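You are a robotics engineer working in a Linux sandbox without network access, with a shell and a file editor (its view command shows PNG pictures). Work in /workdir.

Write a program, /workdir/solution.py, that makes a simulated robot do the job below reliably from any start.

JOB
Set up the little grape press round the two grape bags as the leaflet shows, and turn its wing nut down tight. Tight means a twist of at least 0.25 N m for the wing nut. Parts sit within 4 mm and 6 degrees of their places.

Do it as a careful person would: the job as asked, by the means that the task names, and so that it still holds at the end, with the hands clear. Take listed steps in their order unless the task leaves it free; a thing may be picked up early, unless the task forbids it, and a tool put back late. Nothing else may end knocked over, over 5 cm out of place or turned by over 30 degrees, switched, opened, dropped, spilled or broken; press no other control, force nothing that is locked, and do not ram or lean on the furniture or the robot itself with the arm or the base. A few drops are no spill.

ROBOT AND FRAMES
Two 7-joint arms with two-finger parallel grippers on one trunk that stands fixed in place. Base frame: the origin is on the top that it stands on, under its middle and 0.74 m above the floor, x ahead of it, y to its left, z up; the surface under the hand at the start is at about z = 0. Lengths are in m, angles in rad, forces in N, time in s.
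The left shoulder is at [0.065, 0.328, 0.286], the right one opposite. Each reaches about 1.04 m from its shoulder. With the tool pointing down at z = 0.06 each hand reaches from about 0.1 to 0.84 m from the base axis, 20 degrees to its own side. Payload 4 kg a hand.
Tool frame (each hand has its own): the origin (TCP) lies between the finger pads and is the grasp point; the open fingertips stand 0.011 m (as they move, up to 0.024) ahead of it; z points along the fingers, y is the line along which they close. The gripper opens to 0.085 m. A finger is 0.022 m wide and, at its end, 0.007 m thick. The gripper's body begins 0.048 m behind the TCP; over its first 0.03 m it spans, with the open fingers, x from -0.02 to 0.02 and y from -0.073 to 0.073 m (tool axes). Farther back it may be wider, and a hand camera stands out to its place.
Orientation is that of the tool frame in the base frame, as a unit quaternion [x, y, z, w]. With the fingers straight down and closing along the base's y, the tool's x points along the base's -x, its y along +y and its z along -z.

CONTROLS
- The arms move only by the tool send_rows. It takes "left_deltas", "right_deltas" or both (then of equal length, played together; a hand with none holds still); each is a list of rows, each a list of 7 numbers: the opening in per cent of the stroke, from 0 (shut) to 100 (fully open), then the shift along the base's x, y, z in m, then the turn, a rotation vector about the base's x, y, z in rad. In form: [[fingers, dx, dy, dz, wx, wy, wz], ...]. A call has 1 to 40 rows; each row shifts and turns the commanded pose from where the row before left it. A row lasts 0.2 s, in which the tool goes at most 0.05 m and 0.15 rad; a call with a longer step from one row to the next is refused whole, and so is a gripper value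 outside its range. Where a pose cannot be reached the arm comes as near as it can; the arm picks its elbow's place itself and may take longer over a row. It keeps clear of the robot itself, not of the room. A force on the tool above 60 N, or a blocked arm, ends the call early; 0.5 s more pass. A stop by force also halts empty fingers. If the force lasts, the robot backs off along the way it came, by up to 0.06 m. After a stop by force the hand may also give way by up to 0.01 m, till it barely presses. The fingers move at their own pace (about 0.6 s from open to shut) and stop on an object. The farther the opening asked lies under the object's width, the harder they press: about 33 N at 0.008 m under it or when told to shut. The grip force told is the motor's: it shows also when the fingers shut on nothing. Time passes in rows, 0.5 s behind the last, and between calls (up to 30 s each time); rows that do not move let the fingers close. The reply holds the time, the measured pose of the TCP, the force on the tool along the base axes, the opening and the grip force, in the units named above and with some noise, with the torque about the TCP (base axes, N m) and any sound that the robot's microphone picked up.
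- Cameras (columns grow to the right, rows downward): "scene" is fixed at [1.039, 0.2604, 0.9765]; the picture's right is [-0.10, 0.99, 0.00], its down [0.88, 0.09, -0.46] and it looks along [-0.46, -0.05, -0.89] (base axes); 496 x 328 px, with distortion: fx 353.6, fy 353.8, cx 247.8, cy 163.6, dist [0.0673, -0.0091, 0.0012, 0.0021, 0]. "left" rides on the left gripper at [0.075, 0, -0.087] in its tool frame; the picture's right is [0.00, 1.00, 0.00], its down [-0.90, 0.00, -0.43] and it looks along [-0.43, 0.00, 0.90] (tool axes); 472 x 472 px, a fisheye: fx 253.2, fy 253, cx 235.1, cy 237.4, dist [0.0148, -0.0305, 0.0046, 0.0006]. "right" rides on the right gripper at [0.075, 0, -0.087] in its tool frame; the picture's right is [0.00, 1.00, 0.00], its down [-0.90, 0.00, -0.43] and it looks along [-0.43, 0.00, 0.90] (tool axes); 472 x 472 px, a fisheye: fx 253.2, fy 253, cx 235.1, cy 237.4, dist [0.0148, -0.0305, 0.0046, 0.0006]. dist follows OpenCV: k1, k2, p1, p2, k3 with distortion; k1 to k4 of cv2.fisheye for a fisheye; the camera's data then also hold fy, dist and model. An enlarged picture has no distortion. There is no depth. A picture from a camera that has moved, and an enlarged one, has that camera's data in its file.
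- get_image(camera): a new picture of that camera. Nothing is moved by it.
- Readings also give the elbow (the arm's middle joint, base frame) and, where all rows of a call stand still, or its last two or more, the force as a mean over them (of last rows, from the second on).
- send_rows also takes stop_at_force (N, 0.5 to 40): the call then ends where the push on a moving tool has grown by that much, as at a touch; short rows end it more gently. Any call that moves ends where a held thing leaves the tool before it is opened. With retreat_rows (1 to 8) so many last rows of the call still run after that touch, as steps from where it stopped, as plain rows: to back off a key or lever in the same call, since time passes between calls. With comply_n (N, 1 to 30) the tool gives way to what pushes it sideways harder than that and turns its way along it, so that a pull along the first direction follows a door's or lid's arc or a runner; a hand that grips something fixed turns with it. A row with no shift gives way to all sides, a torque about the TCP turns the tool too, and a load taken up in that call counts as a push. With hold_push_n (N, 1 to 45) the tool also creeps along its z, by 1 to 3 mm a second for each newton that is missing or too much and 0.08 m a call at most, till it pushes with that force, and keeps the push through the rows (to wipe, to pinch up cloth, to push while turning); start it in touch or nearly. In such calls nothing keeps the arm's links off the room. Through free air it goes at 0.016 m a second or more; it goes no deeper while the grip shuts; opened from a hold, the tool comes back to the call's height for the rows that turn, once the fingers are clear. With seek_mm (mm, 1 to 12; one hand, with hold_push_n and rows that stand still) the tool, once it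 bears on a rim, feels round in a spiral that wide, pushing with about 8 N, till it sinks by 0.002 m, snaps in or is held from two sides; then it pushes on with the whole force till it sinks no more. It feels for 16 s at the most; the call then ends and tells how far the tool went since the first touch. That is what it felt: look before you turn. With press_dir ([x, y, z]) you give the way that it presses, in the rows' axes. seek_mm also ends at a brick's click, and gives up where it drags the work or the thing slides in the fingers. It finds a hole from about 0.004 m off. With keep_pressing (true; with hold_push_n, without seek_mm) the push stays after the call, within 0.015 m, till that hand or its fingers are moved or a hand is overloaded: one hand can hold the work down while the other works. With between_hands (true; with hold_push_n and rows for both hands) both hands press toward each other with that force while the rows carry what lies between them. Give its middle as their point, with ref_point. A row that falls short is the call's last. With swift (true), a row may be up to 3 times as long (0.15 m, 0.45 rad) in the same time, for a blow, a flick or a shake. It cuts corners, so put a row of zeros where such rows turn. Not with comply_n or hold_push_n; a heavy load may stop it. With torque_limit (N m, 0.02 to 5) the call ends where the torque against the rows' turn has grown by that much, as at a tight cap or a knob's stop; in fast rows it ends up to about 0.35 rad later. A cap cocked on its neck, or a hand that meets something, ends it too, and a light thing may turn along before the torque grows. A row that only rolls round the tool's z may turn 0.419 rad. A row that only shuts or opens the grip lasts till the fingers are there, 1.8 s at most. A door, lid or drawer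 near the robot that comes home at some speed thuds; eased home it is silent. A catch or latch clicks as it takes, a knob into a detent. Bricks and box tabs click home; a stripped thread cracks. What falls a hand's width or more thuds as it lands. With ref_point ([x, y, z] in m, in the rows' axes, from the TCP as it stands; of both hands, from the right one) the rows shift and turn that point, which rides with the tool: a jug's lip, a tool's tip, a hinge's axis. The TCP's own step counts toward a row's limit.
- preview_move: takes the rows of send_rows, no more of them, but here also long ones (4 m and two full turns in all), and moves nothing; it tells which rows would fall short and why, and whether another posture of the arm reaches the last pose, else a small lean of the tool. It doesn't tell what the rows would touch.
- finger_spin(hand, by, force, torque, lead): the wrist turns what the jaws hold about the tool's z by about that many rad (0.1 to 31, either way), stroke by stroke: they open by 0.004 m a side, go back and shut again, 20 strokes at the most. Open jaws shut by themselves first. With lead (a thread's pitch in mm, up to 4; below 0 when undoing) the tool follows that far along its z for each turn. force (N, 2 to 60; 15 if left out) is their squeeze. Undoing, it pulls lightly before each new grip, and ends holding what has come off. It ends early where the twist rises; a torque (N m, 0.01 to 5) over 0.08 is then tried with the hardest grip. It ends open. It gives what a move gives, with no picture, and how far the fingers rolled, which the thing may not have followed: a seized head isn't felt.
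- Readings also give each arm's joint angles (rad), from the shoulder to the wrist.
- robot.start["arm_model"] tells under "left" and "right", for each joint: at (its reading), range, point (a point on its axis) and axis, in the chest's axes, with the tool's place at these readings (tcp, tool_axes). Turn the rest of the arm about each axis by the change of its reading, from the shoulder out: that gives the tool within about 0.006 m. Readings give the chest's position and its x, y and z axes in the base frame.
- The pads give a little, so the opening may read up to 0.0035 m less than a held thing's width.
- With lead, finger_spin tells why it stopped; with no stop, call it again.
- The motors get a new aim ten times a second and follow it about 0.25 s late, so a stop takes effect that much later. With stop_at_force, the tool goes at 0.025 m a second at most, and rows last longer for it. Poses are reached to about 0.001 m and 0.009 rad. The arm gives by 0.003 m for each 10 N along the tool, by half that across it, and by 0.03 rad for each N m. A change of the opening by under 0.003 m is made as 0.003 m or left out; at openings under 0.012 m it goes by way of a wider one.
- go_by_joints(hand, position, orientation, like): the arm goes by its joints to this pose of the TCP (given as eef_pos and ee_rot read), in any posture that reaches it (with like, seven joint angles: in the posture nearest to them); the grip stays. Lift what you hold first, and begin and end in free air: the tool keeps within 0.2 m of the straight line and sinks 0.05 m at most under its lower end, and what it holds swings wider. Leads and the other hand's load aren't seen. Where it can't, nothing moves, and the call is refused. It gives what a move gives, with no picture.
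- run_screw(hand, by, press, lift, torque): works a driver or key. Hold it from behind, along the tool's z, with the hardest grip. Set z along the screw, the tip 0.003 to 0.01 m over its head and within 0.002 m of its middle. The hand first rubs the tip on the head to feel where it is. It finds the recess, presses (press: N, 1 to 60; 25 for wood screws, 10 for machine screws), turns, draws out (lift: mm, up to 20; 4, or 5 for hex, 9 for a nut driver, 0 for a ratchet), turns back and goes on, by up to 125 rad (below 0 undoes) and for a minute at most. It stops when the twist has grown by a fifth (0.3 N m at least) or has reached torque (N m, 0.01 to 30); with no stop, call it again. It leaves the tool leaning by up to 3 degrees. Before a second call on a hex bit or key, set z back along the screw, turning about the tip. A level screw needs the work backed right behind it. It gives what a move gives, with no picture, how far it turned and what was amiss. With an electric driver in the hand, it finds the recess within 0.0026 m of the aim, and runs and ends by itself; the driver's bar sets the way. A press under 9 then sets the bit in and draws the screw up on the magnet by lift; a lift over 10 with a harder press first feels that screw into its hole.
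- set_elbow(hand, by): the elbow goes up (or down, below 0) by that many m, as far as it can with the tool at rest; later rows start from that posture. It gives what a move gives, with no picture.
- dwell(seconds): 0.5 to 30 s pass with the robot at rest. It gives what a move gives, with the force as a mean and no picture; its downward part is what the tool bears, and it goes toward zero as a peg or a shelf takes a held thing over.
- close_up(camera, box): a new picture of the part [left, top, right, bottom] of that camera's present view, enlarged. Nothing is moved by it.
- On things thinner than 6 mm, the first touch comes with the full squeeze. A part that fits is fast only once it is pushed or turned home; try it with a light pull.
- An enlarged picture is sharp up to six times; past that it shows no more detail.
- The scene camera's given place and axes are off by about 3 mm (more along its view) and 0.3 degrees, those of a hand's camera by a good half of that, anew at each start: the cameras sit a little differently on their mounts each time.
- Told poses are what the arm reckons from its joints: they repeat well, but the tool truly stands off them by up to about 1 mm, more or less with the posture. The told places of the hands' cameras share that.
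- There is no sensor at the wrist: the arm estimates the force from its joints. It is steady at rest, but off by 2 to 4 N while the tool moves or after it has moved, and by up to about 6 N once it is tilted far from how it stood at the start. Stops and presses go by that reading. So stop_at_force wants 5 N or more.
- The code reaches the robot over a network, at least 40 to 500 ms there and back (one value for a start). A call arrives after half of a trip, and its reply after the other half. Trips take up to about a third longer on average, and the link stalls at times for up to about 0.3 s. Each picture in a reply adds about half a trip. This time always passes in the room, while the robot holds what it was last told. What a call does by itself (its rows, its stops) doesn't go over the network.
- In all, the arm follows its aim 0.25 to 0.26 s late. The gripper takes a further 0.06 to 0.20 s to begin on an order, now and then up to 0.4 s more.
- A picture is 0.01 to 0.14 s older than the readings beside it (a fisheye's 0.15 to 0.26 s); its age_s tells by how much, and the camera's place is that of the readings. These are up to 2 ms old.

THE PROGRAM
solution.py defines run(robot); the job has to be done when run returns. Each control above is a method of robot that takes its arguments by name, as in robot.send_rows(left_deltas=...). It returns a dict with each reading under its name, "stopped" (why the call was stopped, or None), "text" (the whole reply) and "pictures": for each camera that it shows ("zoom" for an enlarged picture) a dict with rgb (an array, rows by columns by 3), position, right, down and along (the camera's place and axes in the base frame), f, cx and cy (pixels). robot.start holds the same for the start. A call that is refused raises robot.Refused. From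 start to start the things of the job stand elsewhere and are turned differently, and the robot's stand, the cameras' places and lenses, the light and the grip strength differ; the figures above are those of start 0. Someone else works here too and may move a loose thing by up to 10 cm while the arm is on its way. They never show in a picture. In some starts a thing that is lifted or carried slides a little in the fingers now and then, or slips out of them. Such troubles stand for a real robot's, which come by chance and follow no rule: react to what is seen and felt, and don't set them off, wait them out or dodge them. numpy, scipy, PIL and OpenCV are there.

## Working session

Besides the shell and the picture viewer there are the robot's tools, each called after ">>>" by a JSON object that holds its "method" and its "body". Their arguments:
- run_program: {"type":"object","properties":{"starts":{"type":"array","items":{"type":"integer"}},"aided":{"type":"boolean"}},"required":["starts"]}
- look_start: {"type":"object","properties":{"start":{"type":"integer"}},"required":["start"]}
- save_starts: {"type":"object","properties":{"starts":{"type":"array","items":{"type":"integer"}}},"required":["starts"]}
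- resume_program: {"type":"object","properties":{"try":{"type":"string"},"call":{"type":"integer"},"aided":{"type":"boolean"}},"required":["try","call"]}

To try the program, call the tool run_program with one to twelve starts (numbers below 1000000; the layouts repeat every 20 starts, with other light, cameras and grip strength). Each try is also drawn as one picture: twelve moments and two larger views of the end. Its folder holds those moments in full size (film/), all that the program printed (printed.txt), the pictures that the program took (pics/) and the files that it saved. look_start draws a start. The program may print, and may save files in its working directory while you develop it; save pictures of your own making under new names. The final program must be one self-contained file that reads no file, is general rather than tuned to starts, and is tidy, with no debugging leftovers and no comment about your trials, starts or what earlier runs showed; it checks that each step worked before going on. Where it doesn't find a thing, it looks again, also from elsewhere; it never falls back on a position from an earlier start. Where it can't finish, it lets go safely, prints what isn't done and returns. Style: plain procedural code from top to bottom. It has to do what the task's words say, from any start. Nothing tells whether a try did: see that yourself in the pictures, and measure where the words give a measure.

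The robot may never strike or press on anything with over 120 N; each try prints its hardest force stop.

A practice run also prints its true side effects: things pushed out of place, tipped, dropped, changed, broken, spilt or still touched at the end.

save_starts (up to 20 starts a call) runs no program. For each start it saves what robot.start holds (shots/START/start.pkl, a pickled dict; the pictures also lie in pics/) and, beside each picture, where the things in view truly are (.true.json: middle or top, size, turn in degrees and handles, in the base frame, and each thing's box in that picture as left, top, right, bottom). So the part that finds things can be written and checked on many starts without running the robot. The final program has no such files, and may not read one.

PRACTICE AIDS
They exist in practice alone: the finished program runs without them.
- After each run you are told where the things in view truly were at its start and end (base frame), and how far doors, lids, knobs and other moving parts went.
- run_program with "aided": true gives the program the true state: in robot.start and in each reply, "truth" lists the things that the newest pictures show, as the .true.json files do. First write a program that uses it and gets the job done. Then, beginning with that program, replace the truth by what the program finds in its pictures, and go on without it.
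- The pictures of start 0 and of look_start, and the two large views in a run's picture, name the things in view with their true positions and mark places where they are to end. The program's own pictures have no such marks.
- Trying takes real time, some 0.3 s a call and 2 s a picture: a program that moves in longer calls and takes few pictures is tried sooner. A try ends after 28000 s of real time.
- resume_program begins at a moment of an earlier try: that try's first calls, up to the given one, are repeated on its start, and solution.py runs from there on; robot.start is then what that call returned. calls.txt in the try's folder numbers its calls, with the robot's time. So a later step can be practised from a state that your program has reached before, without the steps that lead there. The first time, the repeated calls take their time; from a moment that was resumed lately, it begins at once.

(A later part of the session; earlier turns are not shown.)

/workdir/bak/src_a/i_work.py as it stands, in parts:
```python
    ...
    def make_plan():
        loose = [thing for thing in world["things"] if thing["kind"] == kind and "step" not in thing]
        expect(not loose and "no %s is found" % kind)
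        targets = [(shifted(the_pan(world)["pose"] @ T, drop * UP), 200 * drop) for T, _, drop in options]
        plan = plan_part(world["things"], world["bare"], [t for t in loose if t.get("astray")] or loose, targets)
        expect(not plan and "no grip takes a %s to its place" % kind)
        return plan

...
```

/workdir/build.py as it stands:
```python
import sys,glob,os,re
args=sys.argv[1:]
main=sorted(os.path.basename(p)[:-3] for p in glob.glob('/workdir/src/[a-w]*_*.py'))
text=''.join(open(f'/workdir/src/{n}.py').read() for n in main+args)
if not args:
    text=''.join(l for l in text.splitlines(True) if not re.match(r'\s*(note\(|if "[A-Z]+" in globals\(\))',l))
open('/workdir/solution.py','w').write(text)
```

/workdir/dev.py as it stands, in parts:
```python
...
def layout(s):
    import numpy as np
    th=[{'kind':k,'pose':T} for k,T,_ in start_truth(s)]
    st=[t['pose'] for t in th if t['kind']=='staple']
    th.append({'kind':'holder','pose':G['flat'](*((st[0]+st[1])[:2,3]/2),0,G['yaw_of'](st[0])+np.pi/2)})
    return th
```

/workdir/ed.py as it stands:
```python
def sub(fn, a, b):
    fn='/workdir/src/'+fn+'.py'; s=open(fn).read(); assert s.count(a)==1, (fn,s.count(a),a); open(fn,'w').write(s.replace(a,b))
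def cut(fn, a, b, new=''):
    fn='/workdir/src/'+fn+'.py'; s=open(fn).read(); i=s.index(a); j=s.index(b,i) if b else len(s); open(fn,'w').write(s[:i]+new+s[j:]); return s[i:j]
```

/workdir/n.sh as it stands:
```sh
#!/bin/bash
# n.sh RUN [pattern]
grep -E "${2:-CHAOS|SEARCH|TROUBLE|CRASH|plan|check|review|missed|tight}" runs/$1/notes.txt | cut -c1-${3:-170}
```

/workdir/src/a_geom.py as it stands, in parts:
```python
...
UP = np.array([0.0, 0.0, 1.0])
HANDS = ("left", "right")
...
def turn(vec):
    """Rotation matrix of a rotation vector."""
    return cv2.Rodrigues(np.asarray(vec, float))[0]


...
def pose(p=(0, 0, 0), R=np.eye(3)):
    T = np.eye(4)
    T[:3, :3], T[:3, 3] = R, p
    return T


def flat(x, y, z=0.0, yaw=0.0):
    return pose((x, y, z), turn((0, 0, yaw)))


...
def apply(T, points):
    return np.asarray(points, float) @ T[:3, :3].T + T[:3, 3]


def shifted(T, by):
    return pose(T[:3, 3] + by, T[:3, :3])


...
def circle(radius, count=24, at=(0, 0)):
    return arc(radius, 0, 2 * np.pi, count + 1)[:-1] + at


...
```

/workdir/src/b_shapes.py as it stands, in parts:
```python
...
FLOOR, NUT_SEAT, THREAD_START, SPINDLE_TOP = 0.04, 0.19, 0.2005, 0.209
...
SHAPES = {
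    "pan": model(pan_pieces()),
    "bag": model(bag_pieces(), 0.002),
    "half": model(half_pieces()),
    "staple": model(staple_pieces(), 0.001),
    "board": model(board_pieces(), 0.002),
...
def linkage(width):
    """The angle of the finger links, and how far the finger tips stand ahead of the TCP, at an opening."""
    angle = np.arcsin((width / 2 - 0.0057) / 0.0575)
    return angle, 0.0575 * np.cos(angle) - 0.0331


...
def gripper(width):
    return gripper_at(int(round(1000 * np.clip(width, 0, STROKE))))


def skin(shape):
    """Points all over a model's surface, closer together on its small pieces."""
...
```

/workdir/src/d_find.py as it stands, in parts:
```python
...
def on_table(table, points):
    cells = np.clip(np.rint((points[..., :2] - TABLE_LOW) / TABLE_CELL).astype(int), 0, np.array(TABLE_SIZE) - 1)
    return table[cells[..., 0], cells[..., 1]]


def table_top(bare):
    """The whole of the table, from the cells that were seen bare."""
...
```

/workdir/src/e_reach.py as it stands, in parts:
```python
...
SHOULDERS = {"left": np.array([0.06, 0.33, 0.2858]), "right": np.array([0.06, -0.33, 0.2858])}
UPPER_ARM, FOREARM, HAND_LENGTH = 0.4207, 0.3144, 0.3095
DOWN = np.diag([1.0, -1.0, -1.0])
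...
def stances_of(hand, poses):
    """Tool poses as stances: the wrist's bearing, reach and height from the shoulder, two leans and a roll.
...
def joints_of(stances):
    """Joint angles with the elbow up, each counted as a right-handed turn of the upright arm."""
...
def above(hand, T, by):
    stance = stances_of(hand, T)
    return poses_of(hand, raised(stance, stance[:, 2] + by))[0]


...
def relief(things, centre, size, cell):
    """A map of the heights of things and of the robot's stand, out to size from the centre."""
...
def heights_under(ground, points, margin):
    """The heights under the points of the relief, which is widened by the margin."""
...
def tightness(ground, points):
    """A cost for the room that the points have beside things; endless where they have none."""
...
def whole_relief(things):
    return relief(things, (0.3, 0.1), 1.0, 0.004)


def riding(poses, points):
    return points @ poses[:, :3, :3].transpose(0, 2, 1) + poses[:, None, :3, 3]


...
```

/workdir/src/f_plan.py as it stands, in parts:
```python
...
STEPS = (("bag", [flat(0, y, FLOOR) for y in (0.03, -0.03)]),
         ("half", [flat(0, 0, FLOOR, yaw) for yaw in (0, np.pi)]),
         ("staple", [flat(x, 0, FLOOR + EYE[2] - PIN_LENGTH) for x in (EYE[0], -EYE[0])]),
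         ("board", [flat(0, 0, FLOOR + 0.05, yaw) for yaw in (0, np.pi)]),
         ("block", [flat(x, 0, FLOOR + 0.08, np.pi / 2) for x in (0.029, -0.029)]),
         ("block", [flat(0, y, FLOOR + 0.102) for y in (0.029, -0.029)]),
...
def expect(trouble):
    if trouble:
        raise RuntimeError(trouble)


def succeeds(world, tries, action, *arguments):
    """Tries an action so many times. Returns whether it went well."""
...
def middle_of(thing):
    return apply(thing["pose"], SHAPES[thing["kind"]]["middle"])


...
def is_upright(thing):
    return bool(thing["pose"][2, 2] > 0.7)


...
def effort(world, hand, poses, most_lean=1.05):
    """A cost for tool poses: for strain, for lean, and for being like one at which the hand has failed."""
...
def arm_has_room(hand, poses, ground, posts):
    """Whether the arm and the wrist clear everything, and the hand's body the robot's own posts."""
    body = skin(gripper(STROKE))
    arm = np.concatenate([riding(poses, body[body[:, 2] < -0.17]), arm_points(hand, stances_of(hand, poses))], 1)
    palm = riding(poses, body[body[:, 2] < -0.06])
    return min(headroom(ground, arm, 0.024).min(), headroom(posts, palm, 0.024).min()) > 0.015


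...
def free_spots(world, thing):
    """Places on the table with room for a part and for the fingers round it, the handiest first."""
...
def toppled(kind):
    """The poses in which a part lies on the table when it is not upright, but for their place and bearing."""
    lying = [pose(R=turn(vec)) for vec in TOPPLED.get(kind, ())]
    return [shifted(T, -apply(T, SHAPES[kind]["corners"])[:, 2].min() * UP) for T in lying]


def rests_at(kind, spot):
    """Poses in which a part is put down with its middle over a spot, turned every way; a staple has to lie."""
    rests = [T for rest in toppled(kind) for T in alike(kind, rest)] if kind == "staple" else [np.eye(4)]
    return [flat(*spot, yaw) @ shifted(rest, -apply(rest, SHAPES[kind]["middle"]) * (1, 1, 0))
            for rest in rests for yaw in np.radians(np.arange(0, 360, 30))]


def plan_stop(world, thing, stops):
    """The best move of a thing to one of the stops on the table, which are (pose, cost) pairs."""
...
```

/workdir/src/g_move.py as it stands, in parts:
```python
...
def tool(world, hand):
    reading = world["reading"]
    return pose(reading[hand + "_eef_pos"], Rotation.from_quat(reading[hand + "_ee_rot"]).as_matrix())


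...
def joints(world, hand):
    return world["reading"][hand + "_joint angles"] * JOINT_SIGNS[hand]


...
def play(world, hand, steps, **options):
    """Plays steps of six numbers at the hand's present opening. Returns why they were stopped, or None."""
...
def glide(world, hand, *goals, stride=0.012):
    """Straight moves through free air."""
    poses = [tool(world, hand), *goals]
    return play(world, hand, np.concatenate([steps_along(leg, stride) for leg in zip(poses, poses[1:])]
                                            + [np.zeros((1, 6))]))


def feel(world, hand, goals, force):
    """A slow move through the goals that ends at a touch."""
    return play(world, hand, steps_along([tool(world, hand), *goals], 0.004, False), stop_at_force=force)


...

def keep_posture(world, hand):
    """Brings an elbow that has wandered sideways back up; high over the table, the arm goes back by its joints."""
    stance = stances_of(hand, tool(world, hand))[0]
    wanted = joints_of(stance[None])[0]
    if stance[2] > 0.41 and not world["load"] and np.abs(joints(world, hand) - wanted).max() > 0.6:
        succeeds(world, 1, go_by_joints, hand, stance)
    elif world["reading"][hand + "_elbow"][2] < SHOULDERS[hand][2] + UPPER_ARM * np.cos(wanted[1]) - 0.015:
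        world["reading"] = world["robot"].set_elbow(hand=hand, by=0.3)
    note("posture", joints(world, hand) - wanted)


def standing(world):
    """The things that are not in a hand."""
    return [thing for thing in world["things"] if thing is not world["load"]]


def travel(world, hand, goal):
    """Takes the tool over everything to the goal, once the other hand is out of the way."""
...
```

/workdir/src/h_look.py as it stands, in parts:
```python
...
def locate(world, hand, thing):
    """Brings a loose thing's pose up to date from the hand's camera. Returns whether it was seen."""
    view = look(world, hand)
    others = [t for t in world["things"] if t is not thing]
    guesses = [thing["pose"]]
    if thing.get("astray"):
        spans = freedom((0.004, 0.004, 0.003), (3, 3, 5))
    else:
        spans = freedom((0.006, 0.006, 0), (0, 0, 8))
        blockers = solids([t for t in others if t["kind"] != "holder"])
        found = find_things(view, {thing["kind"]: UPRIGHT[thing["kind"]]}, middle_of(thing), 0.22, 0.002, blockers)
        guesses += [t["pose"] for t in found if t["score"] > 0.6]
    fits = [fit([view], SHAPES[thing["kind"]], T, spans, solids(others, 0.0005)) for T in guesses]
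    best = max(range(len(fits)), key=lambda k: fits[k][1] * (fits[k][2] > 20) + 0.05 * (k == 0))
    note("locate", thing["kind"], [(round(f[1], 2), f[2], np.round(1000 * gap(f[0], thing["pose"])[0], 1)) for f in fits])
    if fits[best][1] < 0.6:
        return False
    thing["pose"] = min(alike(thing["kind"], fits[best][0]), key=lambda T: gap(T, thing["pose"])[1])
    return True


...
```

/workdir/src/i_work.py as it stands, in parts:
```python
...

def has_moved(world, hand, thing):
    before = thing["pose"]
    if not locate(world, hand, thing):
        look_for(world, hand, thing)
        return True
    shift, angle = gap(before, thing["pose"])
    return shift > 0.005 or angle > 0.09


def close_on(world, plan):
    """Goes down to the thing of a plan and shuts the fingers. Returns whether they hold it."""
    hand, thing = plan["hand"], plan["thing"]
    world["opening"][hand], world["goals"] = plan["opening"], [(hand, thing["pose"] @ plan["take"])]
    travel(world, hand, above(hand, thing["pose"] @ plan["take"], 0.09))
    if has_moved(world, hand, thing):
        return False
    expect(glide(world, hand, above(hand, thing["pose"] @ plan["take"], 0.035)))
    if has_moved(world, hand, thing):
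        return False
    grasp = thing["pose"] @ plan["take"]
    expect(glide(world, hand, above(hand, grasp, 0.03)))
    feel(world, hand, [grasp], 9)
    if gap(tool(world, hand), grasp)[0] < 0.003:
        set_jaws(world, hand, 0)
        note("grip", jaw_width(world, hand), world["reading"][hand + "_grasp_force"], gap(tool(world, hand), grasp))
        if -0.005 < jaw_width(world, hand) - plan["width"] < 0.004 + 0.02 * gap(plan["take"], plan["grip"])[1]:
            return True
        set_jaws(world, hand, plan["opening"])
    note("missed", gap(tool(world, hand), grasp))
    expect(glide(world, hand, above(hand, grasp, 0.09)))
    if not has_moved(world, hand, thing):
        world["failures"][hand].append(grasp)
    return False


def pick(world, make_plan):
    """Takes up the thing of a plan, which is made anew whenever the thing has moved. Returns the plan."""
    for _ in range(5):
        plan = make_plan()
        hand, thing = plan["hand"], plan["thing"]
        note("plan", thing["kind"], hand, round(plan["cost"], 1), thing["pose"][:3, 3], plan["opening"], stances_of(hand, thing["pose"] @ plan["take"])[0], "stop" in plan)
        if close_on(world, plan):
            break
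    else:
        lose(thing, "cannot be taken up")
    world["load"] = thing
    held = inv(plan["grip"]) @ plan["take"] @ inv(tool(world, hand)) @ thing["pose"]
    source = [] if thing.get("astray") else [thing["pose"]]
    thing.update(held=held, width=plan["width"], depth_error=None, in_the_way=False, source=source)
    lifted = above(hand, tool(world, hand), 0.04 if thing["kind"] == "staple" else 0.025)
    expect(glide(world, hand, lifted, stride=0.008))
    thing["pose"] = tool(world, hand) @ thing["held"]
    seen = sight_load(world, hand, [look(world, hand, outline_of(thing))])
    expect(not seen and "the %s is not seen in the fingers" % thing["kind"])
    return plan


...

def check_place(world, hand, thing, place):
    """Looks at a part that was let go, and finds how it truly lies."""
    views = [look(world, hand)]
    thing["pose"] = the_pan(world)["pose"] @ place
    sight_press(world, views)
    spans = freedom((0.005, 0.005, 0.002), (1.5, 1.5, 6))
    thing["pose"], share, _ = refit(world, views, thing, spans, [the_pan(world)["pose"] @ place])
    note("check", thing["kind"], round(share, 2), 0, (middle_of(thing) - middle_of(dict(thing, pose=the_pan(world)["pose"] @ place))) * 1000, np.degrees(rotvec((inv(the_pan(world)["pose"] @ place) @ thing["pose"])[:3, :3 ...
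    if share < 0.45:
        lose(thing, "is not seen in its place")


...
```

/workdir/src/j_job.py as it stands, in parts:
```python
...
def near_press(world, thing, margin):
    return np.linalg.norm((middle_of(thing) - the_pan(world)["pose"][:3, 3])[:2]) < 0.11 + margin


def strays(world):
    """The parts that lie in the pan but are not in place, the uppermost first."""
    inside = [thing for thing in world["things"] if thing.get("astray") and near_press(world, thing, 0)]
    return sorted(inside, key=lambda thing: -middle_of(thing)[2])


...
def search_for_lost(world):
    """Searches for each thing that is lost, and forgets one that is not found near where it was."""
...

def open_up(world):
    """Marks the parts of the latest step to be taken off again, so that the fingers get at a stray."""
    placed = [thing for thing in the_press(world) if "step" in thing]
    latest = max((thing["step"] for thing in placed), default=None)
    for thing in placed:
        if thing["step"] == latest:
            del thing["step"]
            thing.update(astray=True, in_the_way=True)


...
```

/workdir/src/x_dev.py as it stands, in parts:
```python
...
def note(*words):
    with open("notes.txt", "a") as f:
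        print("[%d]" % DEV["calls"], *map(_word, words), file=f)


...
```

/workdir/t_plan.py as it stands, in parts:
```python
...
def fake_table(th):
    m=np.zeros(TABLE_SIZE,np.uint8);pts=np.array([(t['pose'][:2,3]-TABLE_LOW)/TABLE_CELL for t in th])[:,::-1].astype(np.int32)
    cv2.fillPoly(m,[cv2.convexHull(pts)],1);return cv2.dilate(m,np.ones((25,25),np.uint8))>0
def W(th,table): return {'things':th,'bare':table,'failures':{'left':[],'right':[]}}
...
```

View /workdir/v/a.png

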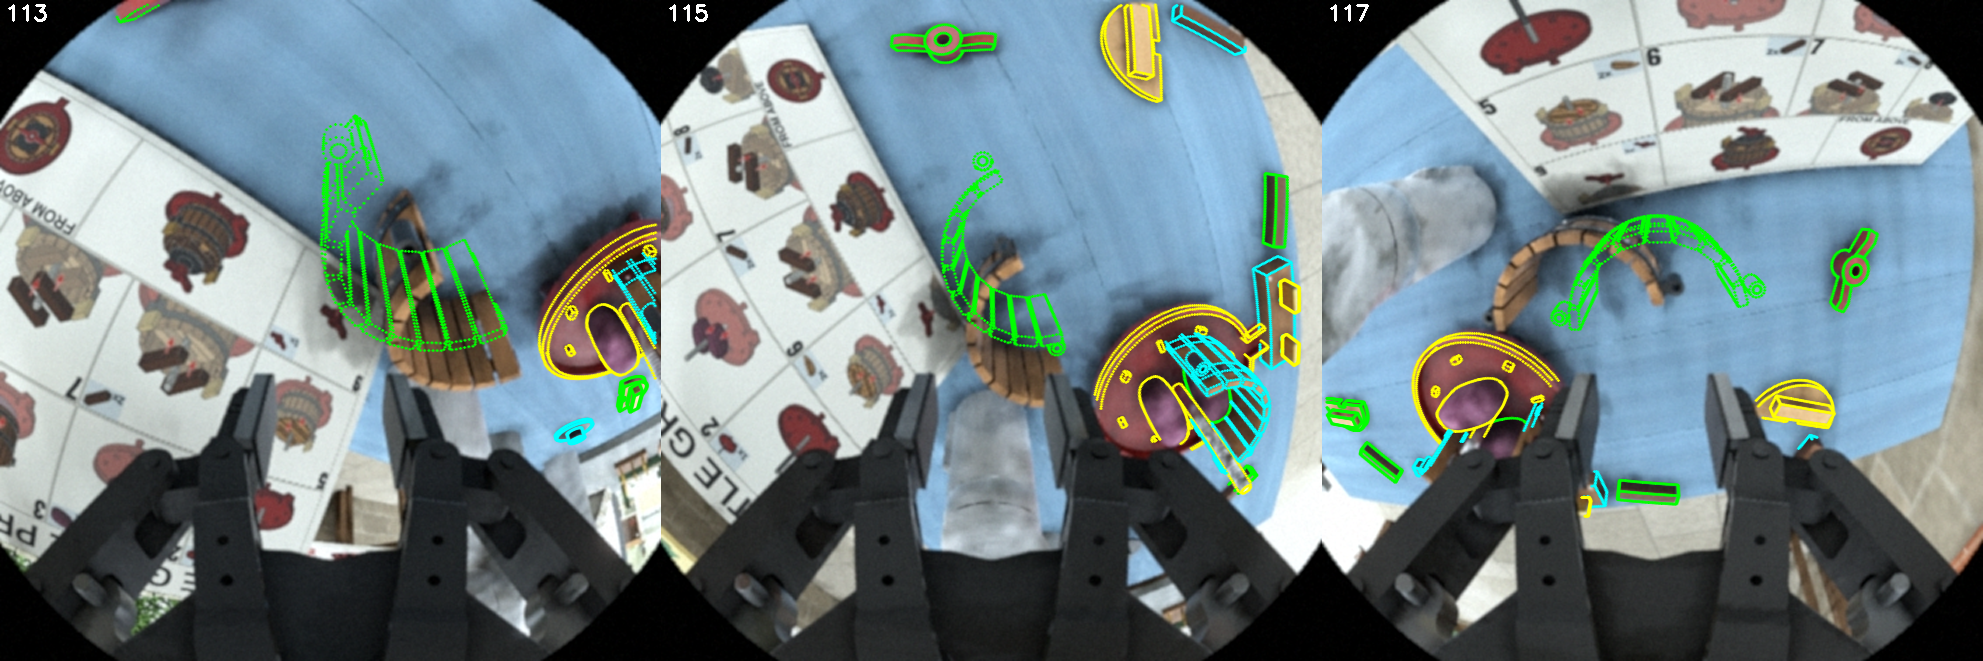

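```bash
cd /workdir && cp -r src bak/src_k && python - <<'E'
from ed import *
cut('g_move','def keep_posture','def standing','''def keep_posture(world, hand, goal):
    """Brings an elbow that has wandered sideways back up; high over the table, the arm goes on by its joints."""
    stances = stances_of(hand, [tool(world, hand), goal])
    wanted = joints_of(stances)[0]
    if stances[:, 2].min() > 0.38 and not world["load"] and np.abs(joints(world, hand) - wanted).max() > 0.6:
        succeeds(world, 1, go_by_joints, hand, stances[1])
    elif world["reading"][hand + "_elbow"][2] < SHOULDERS[hand][2] + UPPER_ARM * np.cos(wanted[1]) - 0.015:
        world["reading"] = world["robot"].set_elbow(hand=hand, by=0.3)
    note("posture", joints(world, hand) - wanted)


''')
sub('g_move','    keep_posture(world, hand)\n','    keep_posture(world, hand, goal)\n')
sub('h_look','''if t["score"] > 0.6]''','''if t["score"] > 0.5]''')
sub('i_work','''def has_moved(world, hand, thing):''','''def has_moved(world, hand, thing, slack):''')
sub('i_work','''    return shift > 0.005 or angle > 0.09''','''    return shift > slack or angle > 18 * slack''')
sub('i_work','def close_on(world, plan):','def close_on(world, plan, slack):')
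s=open('src/i_work.py').read().replace('has_moved(world, hand, thing):','has_moved(world, hand, thing, slack):');open('src/i_work.py','w').write(s)
sub('i_work','''    for _ in range(5):
        plan = make_plan()''','''    for slack in (0.005, 0.005, 0.007, 0.009, 0.009):
        plan = make_plan()''')
sub('i_work','if close_on(world, plan):','if close_on(world, plan, slack):')
open('src/f_plan.py','a').write('''

def plan_drag(world, thing):
    """Hand, tool pose and shift by which the shut fingertips draw a part out into the open; None if they cannot."""
    others = [t for t in world["things"] if t is not thing]
    ground, whole, posts = relief(others, middle_of(thing), 0.3, 0.001), whole_relief(others), whole_relief([])
    body, table = apply(thing["pose"], skin(SHAPES[thing["kind"]])), table_top(world["bare"])
    top = body[body[:, 2] > body[:, 2].max() - 0.002].mean(0)

    def crowding(shift):
        way = body + np.linspace(0.15, 1, 8)[:, None, None] * shift
        return (~on_table(table, way)).mean() + sum((heights_under(ground, way, margin) > way[..., 2]).mean() / margin
                                                    for margin in (0.001, 0.008, 0.03))

    shift, options = min(np.c_[circle(0.06), np.zeros(24)], key=crowding), []
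    for yaw, tilt in itertools.product(np.radians(np.arange(0, 360, 15)), (0, 0.3, -0.3, 0.55, -0.55)):
        T = pose(top, turn(yaw * UP) @ turn((0, tilt, 0)) @ DOWN) @ pose((-0.011 * np.sign(tilt), 0, -linkage(0)[1]))
        poses = np.array([shifted(T, share * shift) for share in (0, 0.5, 1)])
        room = tightness(ground, riding(poses, skin(gripper(0))).reshape(-1, 3))
        options += [(room + effort(world, hand, poses).max(), hand, poses) for hand in HANDS]
    for cost, hand, poses in sorted(options, key=lambda option: option[0]):
        if np.isfinite(cost) and arm_has_room(hand, poses, whole, posts):
            return hand, poses[0], shift
    return None
''')
sub('i_work','def check_place(','''def drag_clear(world, thing):
    """Draws a part that the fingers cannot get round along the table, with their shut tips pressed on it."""
    plan = plan_drag(world, thing)
    expect(not plan and "the %s cannot be drawn into the open" % thing["kind"])
    hand, touch, shift = plan
    note("DRAG", thing["kind"], hand, touch[:3, 3], touch[:3, 2], shift)
    world["opening"][hand] = 0.0
    travel(world, hand, above(hand, touch, 0.05))
    feel(world, hand, [above(hand, touch, 0.01), shifted(touch, -0.004 * UP)], 6)
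    play(world, hand, np.tile(np.r_[shift / 15, 0, 0, 0], (15, 1)), hold_push_n=8, press_dir=[0, 0, -1])
    note("dragged", tool(world, hand)[:3, 3], world["reading"]["stopped"])
    thing.update(pose=shifted(thing["pose"], shift), lost=True, boxed_in=0)
    expect(glide(world, hand, above(hand, tool(world, hand), 0.06)))


def check_place(''')
sub('j_job','''    inside = [thing for thing in world["things"] if thing.get("astray") and near_press(world, thing, 0)]
''','''    inside = [t for t in world["things"] if t.get("astray") and near_press(world, t, 0) and middle_of(t)[2] > FLOOR]
''')
sub('j_job','''        open_up(world)
    if world''','''        open_up(world)
    for thing in [t for t in world["things"] if t.get("boxed_in", 0) > 1 and middle_of(t)[2] < 0.028]:
        succeeds(world, 1, drag_clear, thing)
        search_for_lost(world)
    if world''')
E
cat > t_drag.py <<'E'
from t_plan import *
rng=np.random.default_rng(int(sys.argv[1]))
for s in map(int,sys.argv[2:]):
    out=[]
    for n in range(4):
        th=layout(s);pan=[t for t in th if t['kind']=='pan'][0]['pose'];table=fake_table(th)
        for k,places in STEPS[:2]:
            for P,t in zip(places,[t for t in th if t['kind']==k]): t['pose']=pan@P;t['step']=0
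        t,o=[t for t in th if t['kind']=='staple'];o['pose']=pan@STEPS[2][1][1-n%2];o['step']=2
        w=W(th,table);g=relief([u for u in th if u is not t],t['pose'][:2,3],.4,.001)
        src,dst=t['pose'][:2,3],(pan@STEPS[2][1][n%2])[:2,3]
        while 1:
            p=src+(dst-src)*rng.uniform()+rng.normal(size=2)*.04
            T=flat(*p,0,rng.uniform(0,6.3))@toppled('staple')[0];c=apply(T,skin(SHAPES['staple']))
            if heights_under(g,c,0.001).max()==0 and heights_under(g,c,0.006).max()>0: break
        t['pose']=T;t0=time.time()
        def can(): return bool(plan_stop(w,t,[(T,0) for T in rests_at('staple',free_spots(w,t)[0])]))
        if can(): out.append('free');continue
        p=plan_drag(w,t)
        if not p: out.append('NODRAG %s'%T[:2,3]);continue
        t['pose']=shifted(T,p[2]);low=apply(p[1],skin(gripper(0)))
        out.append('%s lean %.2f low %s -> %s %.0fs'%(p[0],np.arccos(-p[1][2,2]),(low[low[:,2]<low[:,2].min()+3e-4].mean(0)-apply(T,(0,0,.042))).round(3)*1000,can(),time.time()-t0))
    print(s,out,flush=True)
E
export OMP_NUM_THREADS=1; timeout 500 python t_drag.py 0 0 2 4 6 8 10 &  timeout 500 python t_drag.py 1 5 7 9 12 16 19; wait
```

```text
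5 ['free', 'left lean 0.55 low [-1. -2.  4.] -> True 5s', 'free', 'free']
7 ['free', 'free', 'free', 'left lean 0.00 low [-2. -2.  4.] -> True 5s']
0 ['left lean 0.00 low [-2. -2.  4.] -> True 5s', 'left lean 0.00 low [2. 1. 4.] -> True 5s', 'free', 'left lean 0.00 low [-1. -3.  4.] -> True 6s']
2 ['free', 'free', 'left lean 0.00 low [-0.  3.  4.] -> True 5s', 'free']
9 ['left lean 0.00 low [-1. -3.  4.] -> True 5s', 'left lean 0.30 low [ 3. -1.  4.] -> True 5s', 'free', 'free']
4 ['right lean 0.00 low [1. 3. 4.] -> True 5s', 'free', 'free', 'left lean 0.00 low [1. 2. 4.] -> True 6s']
6 ['free', 'free', 'free', 'left lean 0.30 low [3. 1. 4.] -> True 5s']
12 ['left lean 0.55 low [1. 3. 4.] -> True 5s', 'free', 'left lean 0.00 low [ 1. -3.  4.] -> True 5s', 'right lean 0.30 low [2. 2. 4.] -> True 5s']
8 ['free', 'free', 'free', 'left lean 0.00 low [-2. -2.  4.] -> True 6s']
10 ['free', 'free', 'left lean 0.00 low [-1. -3.  4.] -> True 6s', 'free']
16 ['left lean 0.00 low [-3.  0.  4.] -> True 5s', 'free', 'left lean 0.00 low [-1. -2.  4.] -> True 6s', 'right lean 0.55 low [-3. -1.  4.] -> True 5s']
19 ['left lean 0.30 low [ 1. -2.  4.] -> True 5s', 'free', 'free', 'free']
```

```bash
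cd /workdir && cat > src/x_c2.py <<'E'

CHAOS.update(staple=[("table", (0, 0.9, 0), 0.015), None, ("table", (0, -0.9, 0), 0.015)])
FORCED = {"staple": 2, "block": 2}
_plan_part, _plan_transfer = plan_part, plan_transfer
def plan_part(world, loose, targets):
    kind = loose[0]["kind"]
    lying = [t for t in loose if not is_upright(t)]
    if FORCED.get(kind) and (lying or kind != "staple"):
        FORCED[kind] -= 1
        if lying and lying[0] is not loose[0]:
            k = [t is lying[0] for t in world["things"]].index(True)
            world["things"].insert(0, world["things"].pop(k)); FORCED[kind] += 1
        return None
    return _plan_part(world, loose, targets)
def plan_transfer(world, loose, targets):
    if loose[0]["kind"] == "staple" and not any(map(is_upright, loose)) and targets[0][0][2, 3] > 0.05:
        return None
    return _plan_transfer(world, loose, targets)
E
python build.py x_dev x_chaos x_c2
```

```text
(no output)
```

>>> {"method": "run_program", "body": {"starts": [150,126], "aided": true}}

```text
start 150: the program ran to its end; ended at 1584 s after 649 calls; force stops 0; side effects: none; picture: runs/034_start150/film.png
truly, at the start (base frame, m): press pan middle [0.433, 0.067, 0.105], turned 47.0 degrees; basket half middle [0.18, -0.034, 0.05], turned 16.0 degrees; staple middle [0.522, -0.086, 0.033], turned 135.0 degrees; grape bag middle [0.425, -0.16, 0.025], turned 154.0 degrees; press board middle [0.227, -0.238, 0.015], turned -126.0 degrees; press block middle [0.314, -0.173, 0.011], turned 127.0 degrees; press block middle [0.28, -0.329, 0.011], turned 46.0 degrees; basket half middle [0.518, 0.296, 0.05], turned 103.0 degrees; staple middle [0.581, -0.027, 0.033], turned 135.0 degrees; grape bag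 middle [0.62, 0.166, 0.025], turned 167.0 degrees; press board middle [0.79, 0.403, 0.015], turned 103.0 degrees; press block middle [0.652, 0.039, 0.011], turned -136.0 degrees; press block middle [0.726, 0.142, 0.011], turned -133.0 degrees; thrust plate middle [-0.047, -0.236, 0.013], turned -90.0 degrees; wing nut middle [0.635, 0.456, 0.017], turned -55.0 degrees; leaflet middle [0.396, 0.518, 0.133], turned 42.0 degrees
truly, at the end (base frame, m): press pan middle [0.432, 0.067, 0.105], turned 47.0 degrees; basket half middle [0.452, 0.048, 0.09], turned -133.0 degrees; staple middle [0.482, 0.136, 0.128], turned 46.0 degrees; press board middle [0.446, 0.053, 0.105], turned -134.0 degrees; press block middle [0.442, 0.096, 0.131], turned -44.0 degrees; press block middle [0.403, 0.096, 0.153], turned 45.0 degrees; basket half middle [0.395, 0.101, 0.09], turned 47.0 degrees; staple middle [0.366, 0.013, 0.128], turned 46.0 degrees; press board middle [0.401, 0.096, 0.105], turned 45.0 degrees; press block middle [0.404, 0.054, 0.131], turned -44.0 degrees; press block middle [0.443, 0.054, 0.153], turned -134.0 degrees; thrust plate middle [0.424, 0.076, 0.177], turned 96.0 degrees; wing nut middle [0.423, 0.075, 0.207], turned 154.0 degrees; leaflet middle [0.396, 0.518, 0.133], turned 42.0 degrees
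Trouble: the left hand fell short of its goal
Trouble: the staple does not go down into its place
Trouble: no free way for the right hand
Trouble: the block cannot be gripped where it lies
Trouble: the block cannot be gripped where it lies
The press is set up and its wing nut is tight.

start 126: the program ran to its end; ended at 1641 s after 657 calls; force stops 0; side effects: none; picture: runs/034_start126/film.png
truly, at the start (base frame, m): press pan middle [0.363, 0.289, 0.105], turned 178.0 degrees; basket half middle [0.266, 0.048, 0.05], turned -83.0 degrees; staple middle [0.58, 0.258, 0.033], turned 180.0 degrees; grape bag middle [0.419, 0.087, 0.025], turned -122.0 degrees; press board middle [0.461, -0.05, 0.015], turned 97.0 degrees; press block middle [0.533, 0.174, 0.011], turned -50.0 degrees; press block middle [0.574, -0.002, 0.011], turned -125.0 degrees; basket half middle [0.318, 0.658, 0.05], turned -90.0 degrees; staple middle [0.58, 0.342, 0.033], turned 180.0 degrees; grape bag middle [0.418, 0.519, 0.025], turned -123.0 degrees; press board middle [0.489, 0.655, 0.015], turned -91.0 degrees; press block middle [0.582, 0.481, 0.011], turned 52.0 degrees; press block middle [0.618, 0.633, 0.011], turned -96.0 degrees; thrust plate middle [0.198, -0.138, 0.013], turned -83.0 degrees; wing nut middle [0.393, 0.817, 0.017], turned 128.0 degrees; leaflet middle [0.073, 0.629, 0.133], turned 92.0 degrees
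truly, at the end (base frame, m): press pan middle [0.363, 0.289, 0.105], turned 178.0 degrees; basket half middle [0.362, 0.238, 0.09], turned 178.0 degrees; staple middle [0.447, 0.274, 0.128], turned 178.0 degrees; press board middle [0.365, 0.31, 0.105], turned -3.0 degrees; press block middle [0.335, 0.279, 0.131], turned -93.0 degrees; press block middle [0.361, 0.248, 0.153], turned -4.0 degrees; basket half middle [0.365, 0.316, 0.09], turned -2.0 degrees; staple middle [0.278, 0.281, 0.128], turned 178.0 degrees; press board middle [0.362, 0.246, 0.105], turned 177.0 degrees; press block middle [0.393, 0.277, 0.131], turned -92.0 degrees; press block middle [0.366, 0.306, 0.153], turned -3.0 degrees; thrust plate middle [0.363, 0.277, 0.177], turned -39.0 degrees; wing nut middle [0.363, 0.277, 0.207], turned 109.0 degrees; leaflet middle [0.073, 0.629, 0.133], turned 92.0 degrees; back board middle [0.3, -0.895, 0.07], turned 90.0 degrees
Trouble: stopped in row 3 (left hand): the held thing left the tool; the commanded pose is now the measured one
Trouble: chaos drop
Trouble: the staple cannot be gripped where it lies
Trouble: the staple cannot be gripped where it lies
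Trouble: stopped in row 26 (left hand): the held thing left the tool; the commanded pose is now the measured one
Trouble: the block cannot be gripped where it lies
Trouble: the block cannot be gripped where it lies
Trouble: stopped in row 14 (left hand): the held thing left the tool; the commanded pose is now the measured one
The press is set up and its wing nut is tight.
```

```bash
cd /workdir && for r in 034_start150 034_start126; do ./n.sh $r "TROUBLE|SEARCH|plan staple|plan block|CHAOS|DRAG|dragged|missed|set down|locate holder|lower|load staple" 170 | sed -n '/plan staple/,$p' | head -48; echo; done
```

```text
[123] plan staple left 0.7 [0.581, -0.025, 0.004] 0.054 [-0.598, 0.63, 0.094, 0.0, 0.0, -0.198] False
[132] load staple 0.97 0 1 [0.079, 0.947] [0.091, 0.091, 0.089] [-0.0, -0.868, -0.704] w 0.034
[132] CHAOS staple ('table', (0, 0.9, 0), 0.015)
[136] TROUBLE the left hand fell short of its goal  [0.509, 0.206, 0.097]
[141] load staple 0.96 0 1 [-0.173, 0.708] [-0.121, 0.337, -0.073] [-0.169, -0.173, -0.038] w 0.034
[142] locate holder [((0.89), 203, (2.7)), ((0.88), 203, (2.7))]
[143] set down [-0.083, -0.109, -0.113] None
[146] plan staple right 0.7 [0.582, -0.027, 0.004] 0.054 [0.525, 0.603, 0.094, 0.0, 0.0, 1.829] False
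[152] plan staple right 0.7 [0.578, -0.02, 0.004] 0.054 [0.539, 0.603, 0.094, 0.0, 0.0, 1.81] False
[161] load staple 1.0 0 1 [2.437, -0.138] [2.949, -0.486, 0.173] [-0.088, -7.216, 3.738] w 0.034
[164] load staple 1.0 0 1 [-0.428, 1.205] [-0.346, -1.104, -0.22] [-0.015, 0.289, -0.049] w 0.034
[167] lower [1.145, 0.792, 10.154] stopped in row 9 (right hand): the force [0.2, -0.1, 0.7]
[170] load staple 1.0 0 1 [0.191, 0.745] [0.153, 0.079, 0.133] [-0.183, -0.239, -0.999] w 0.034
[173] lower [1.342, 0.7, 9.447] stopped in row 9 (right hand): the force [2.2, 0.2, 0.7]
[176] load staple 1.0 0 1 [-0.622, 0.493] [-0.507, 0.172, -0.359] [0.627, 2.745, -0.613] w 0.034
[179] lower [-0.281, 1.273, 10.203] None [0.2, -1.8, 14.7]
[180] TROUBLE the staple does not go down into its place  [0.482, 0.134, 0.195]
[183] load staple 1.0 0 1 [0.558, 1.097] [0.441, 1.37, 0.357] [-0.191, 0.144, -0.251] w 0.034
[184] locate holder [((0.93), 207, (2.1)), ((0.93), 207, (2.1))]
[185] set down [-0.549, 0.089, 0.775] None
[188] plan staple right 0.7 [0.581, -0.026, 0.004] 0.054 [0.529, 0.603, 0.094, 0.0, 0.0, -1.315] False
[197] load staple 0.94 0 1 [-0.028, 1.071] [-0.013, -0.172, 0.017] [-0.163, -0.827, 0.39] w 0.034
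[197] CHAOS staple ('table', (0, -0.9, 0), 0.015)
[197] TROUBLE no free way for the right hand  [0.58, -0.026, 0.11]
[201] load staple 0.94 0 1 [-0.042, 1.164] [-0.021, -0.238, 0.015] [-0.096, -0.149, -0.06] w 0.034
[202] locate holder [((0.91), 203, (1.2)), ((0.91), 203, (1.2))]
[203] set down [-0.47, 0.116, -0.13] None
[243] plan staple left 0.7 [0.522, -0.083, 0.004] 0.054 [-0.73, 0.62, 0.094, 0.0, 0.0, -0.059] False
[252] load staple 0.99 0 1 [-0.142, 0.853] [-0.099, 0.71, -0.049] [0.075, -0.677, -0.312] w 0.034
[256] load staple 0.99 0 1 [0.179, 1.538] [0.174, -0.067, 0.169] [0.056, -0.081, 0.167] w 0.034
[259] lower [1.086, 1.094, 33.881] stopped in row 4 (left hand): the force  [0.5, -1.3, -0.7]
[262] load staple 1.0 0 30 [-0.407, -0.597] [-0.338, 0.215, -0.259] [-0.667, -16.6, 0.367] w 0.034
[265] lower [-0.373, 0.222, 0.284] None [-0.2, -0.1, 1.0]
[269] plan staple left 1.3 [0.582, -0.025, 0.004] 0.054 [-0.547, 0.502, 0.063, 0.0, -0.419, -0.24] False
[278] load staple 0.96 0 1 [0.283, 2.607] [0.283, -0.004, 0.228] [0.159, -1.87, 0.022] w 0.034
[282] load staple 1.0 0 1 [-0.617, -0.016] [-0.5, -0.211, -0.364] [0.096, 1.6, 0.358] w 0.034
[285] lower [-0.531, 0.587, 0.272] None [-2.4, 1.1, 3.3]
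[289] plan staple left 0.7 [0.369, 0.019, 0.099] 0.054 [-0.783, 0.439, 0.189, 0.001, 0.006, 1.589] False
[298] load staple 0.99 0 1 [-8.431, 5.839] [-9.185, 0.178, -1.429] [0.155, -1.459, -0.618] w 0.034
[302] load staple 0.99 0 1 [-0.348, 1.098] [-0.165, -0.152, -0.097] [0.006, 0.314, -0.105] w 0.034
[305] lower [-0.297, 0.406, 0.863] None [-1.0, 0.4, 0.3]
[324] lower [-0.353, -0.008, 0.507] None [0.8, 0.0, 0.3]
[341] set down [0.372, 0.272, 0.324] None
[360] lower [0.428, -1.016, 0.051] None [0.8, -0.5, 1.0]
[364] TROUBLE the block cannot be gripped where it lies  [0.417, 0.108, 0.21]
[375] SEARCH block 0.92 [0.314, -0.172, 0.01] 0 [([0.314, -0.173, 0.011], 127.0, 0), ([0.28, -0.329, 0.011], 46.0, 0), ([0.652, 0.039, 0.011], -136.0, 0), ([0.726, 0.142,
[375] TROUBLE the block cannot be gripped where it lies  [0.313, -0.171, 0.276]
[383] SEARCH block 0.91 [0.314, -0.172, 0.01] 1 [([0.314, -0.173, 0.011], 127.0, 0), ([0.28, -0.329, 0.011], 46.0, 0), ([0.652, 0.039, 0.011], -136.0, 0), ([0.726, 0.142,

[139] plan staple left 0.7 [0.581, 0.343, 0.004] 0.054 [0.025, 0.521, 0.094, 0.0, 0.0, -0.068] False
[150] load staple 0.92 0 1 [-0.084, 0.952] [-0.036, -0.507, -0.007] [-0.788, -0.889, -0.056] w 0.034
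[150] CHAOS staple ('table', (0, 0.9, 0), 0.015)
[153] TROUBLE chaos drop  [0.505, 0.395, 0.117]
[162] SEARCH staple 0.91 [0.485, 0.423, 0.005] 89 [([0.58, 0.258, 0.033], 180.0, 0), ([0.484, 0.423, 0.005], 125.0, 90)]
[162] TROUBLE the staple cannot be gripped where it lies  [0.486, 0.418, 0.276]
[170] SEARCH staple 0.9 [0.485, 0.423, 0.006] 90 [([0.58, 0.258, 0.033], 180.0, 0), ([0.484, 0.423, 0.005], 125.0, 90)]
[170] TROUBLE the staple cannot be gripped where it lies  [0.485, 0.423, 0.276]
[180] SEARCH staple 0.9 [0.485, 0.423, 0.005] 90 [([0.58, 0.258, 0.033], 180.0, 0), ([0.484, 0.423, 0.005], 125.0, 90)]
[180] DRAG staple left [0.484, 0.406, 0.035] [0.0, 0.0, -1.0] [0.0, 0.06, 0.0]
[183] dragged [0.487, 0.464, 0.033] None
[191] SEARCH staple 0.91 [0.485, 0.482, 0.006] 85 [([0.58, 0.258, 0.033], 180.0, 0), ([0.485, 0.482, 0.005], 126.0, 90)]
[218] SEARCH staple 0.79 [0.581, 0.258, 0.031] 2 [([0.58, 0.258, 0.033], 180.0, 0), ([0.485, 0.482, 0.005], 126.0, 90)]
[218] plan staple left 0.7 [0.581, 0.258, 0.004] 0.054 [-0.138, 0.526, 0.094, 0.0, 0.0, 0.134] False
[227] load staple 0.94 0 1 [-0.041, 0.95] [-0.006, 0.542, 0.022] [-0.224, -0.951, 0.148] w 0.034
[230] load staple 0.99 0 1 [-0.215, 0.565] [-0.156, -0.093, -0.1] [0.218, 0.194, 0.137] w 0.034
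[233] lower [-0.323, 0.188, 0.273] None [-0.8, -1.0, -1.1]
[237] plan staple left 15.8 [0.469, 0.505, 0.004] 0.054 [0.393, 0.49, 0.05, 0.129, 0.095, 1.8] True
[247] load staple 0.95 0 1 [-0.707, 0.295] [-0.607, -0.29, -0.399] [-2.473, 2.135, 0.602] w 0.034
[249] load staple 0.96 0 1 [0.574, 0.238] [0.424, -0.057, 0.335] [-1.478, -0.204, -0.554] w 0.034
[250] set down [-0.156, 0.067, 0.499] None
[253] plan staple left 14.1 [0.458, 0.121, 0.005] 0.054 [-1.123, 0.545, -0.108, 0.0, -1.047, 2.171] True
[262] load staple 1.0 0 1 [-1.953, 0.024] [-1.615, 0.331, -1.16] [-0.647, 3.917, 0.015] w 0.034
[264] load staple 0.98 0 1 [0.857, -1.16] [0.574, -0.516, 0.28] [0.254, 0.563, 0.091] w 0.034
[265] locate holder [((0.63), 267, (1.0)), ((0.63), 267, (1.0))]
[266] set down [-2.558, -1.151, 0.292] None
[269] plan staple left 1.4 [0.582, 0.345, 0.004] 0.054 [0.025, 0.59, 0.081, 0.0, 0.209, -0.024] False
[278] load staple 0.97 0 1 [0.487, 1.579] [0.393, 0.039, 0.345] [-0.013, -4.631, -0.075] w 0.034
[278] CHAOS staple ('table', (0, -0.9, 0), 0.015)
[279] TROUBLE stopped in row 26 (left hand): the held thing left the tool; the commanded pose is now the measured one  [0.356, 0.049, 0.071]
[288] SEARCH staple 0.88 [0.407, 0.102, 0.005] 89 [([0.447, 0.274, 0.128], 177.0, 0), ([0.406, 0.102, 0.005], -80.0, 90)]
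[288] plan staple left 17.3 [0.402, 0.13, 0.004] 0.041 [-0.914, 0.651, -0.1, 0.023, -1.021, 2.637] True
[299] load staple 1.0 0 1 [-1.144, 0.365] [-0.907, -0.179, -0.618] [-0.598, 2.888, -0.622] w 0.034
[302] load staple 0.99 0 1 [0.719, -0.252] [0.556, -0.552, 0.375] [-0.12, 0.126, -0.135] w 0.034
[303] locate holder [((0.68), 264, (0.3)), ((0.69), 264, (0.3))]
[304] set down [-1.957, -1.299, -0.036] None
[307] plan staple left 1.4 [0.582, 0.345, 0.004] 0.054 [0.025, 0.59, 0.081, 0.0, 0.209, -0.026] False
[316] load staple 0.97 0 1 [-0.413, 2.04] [-0.299, 0.077, -0.164] [-0.178, -3.96, 0.072] w 0.034
[319] load staple 0.98 0 1 [0.468, 2.025] [0.398, -0.05, 0.373] [0.041, 0.149, -0.057] w 0.034
[322] lower [-0.083, 0.083, -0.098] None [1.4, 0.5, 0.8]
[341] lower [0.446, 0.117, 0.213] None [0.3, -1.4, -0.4]
[363] lower [0.955, 0.961, 0.552] None [0.9, -1.4, 1.4]
[367] TROUBLE the block cannot be gripped where it lies  [0.344, 0.307, 0.212]
[378] SEARCH block 0.85 [0.534, 0.174, 0.011] 0 [([0.533, 0.174, 0.011], -50.0, 0), ([0.574, -0.002, 0.011], -125.0, 0), ([0.582, 0.481, 0.011], 52.0, 0), ([0.618, 0.633,
[378] TROUBLE the block cannot be gripped where it lies  [0.535, 0.175, 0.276]
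[386] SEARCH block 0.87 [0.534, 0.174, 0.01] 1 [([0.533, 0.174, 0.011], -50.0, 0), ([0.574, -0.002, 0.011], -125.0, 0), ([0.582, 0.481, 0.011], 52.0, 0), ([0.618, 0.633, 
[386] DRAG block left [0.533, 0.175, 0.046] [0.0, 0.0, -1.0] [-0.042, -0.042, 0.0]
[389] dragged [0.496, 0.134, 0.046] None
```

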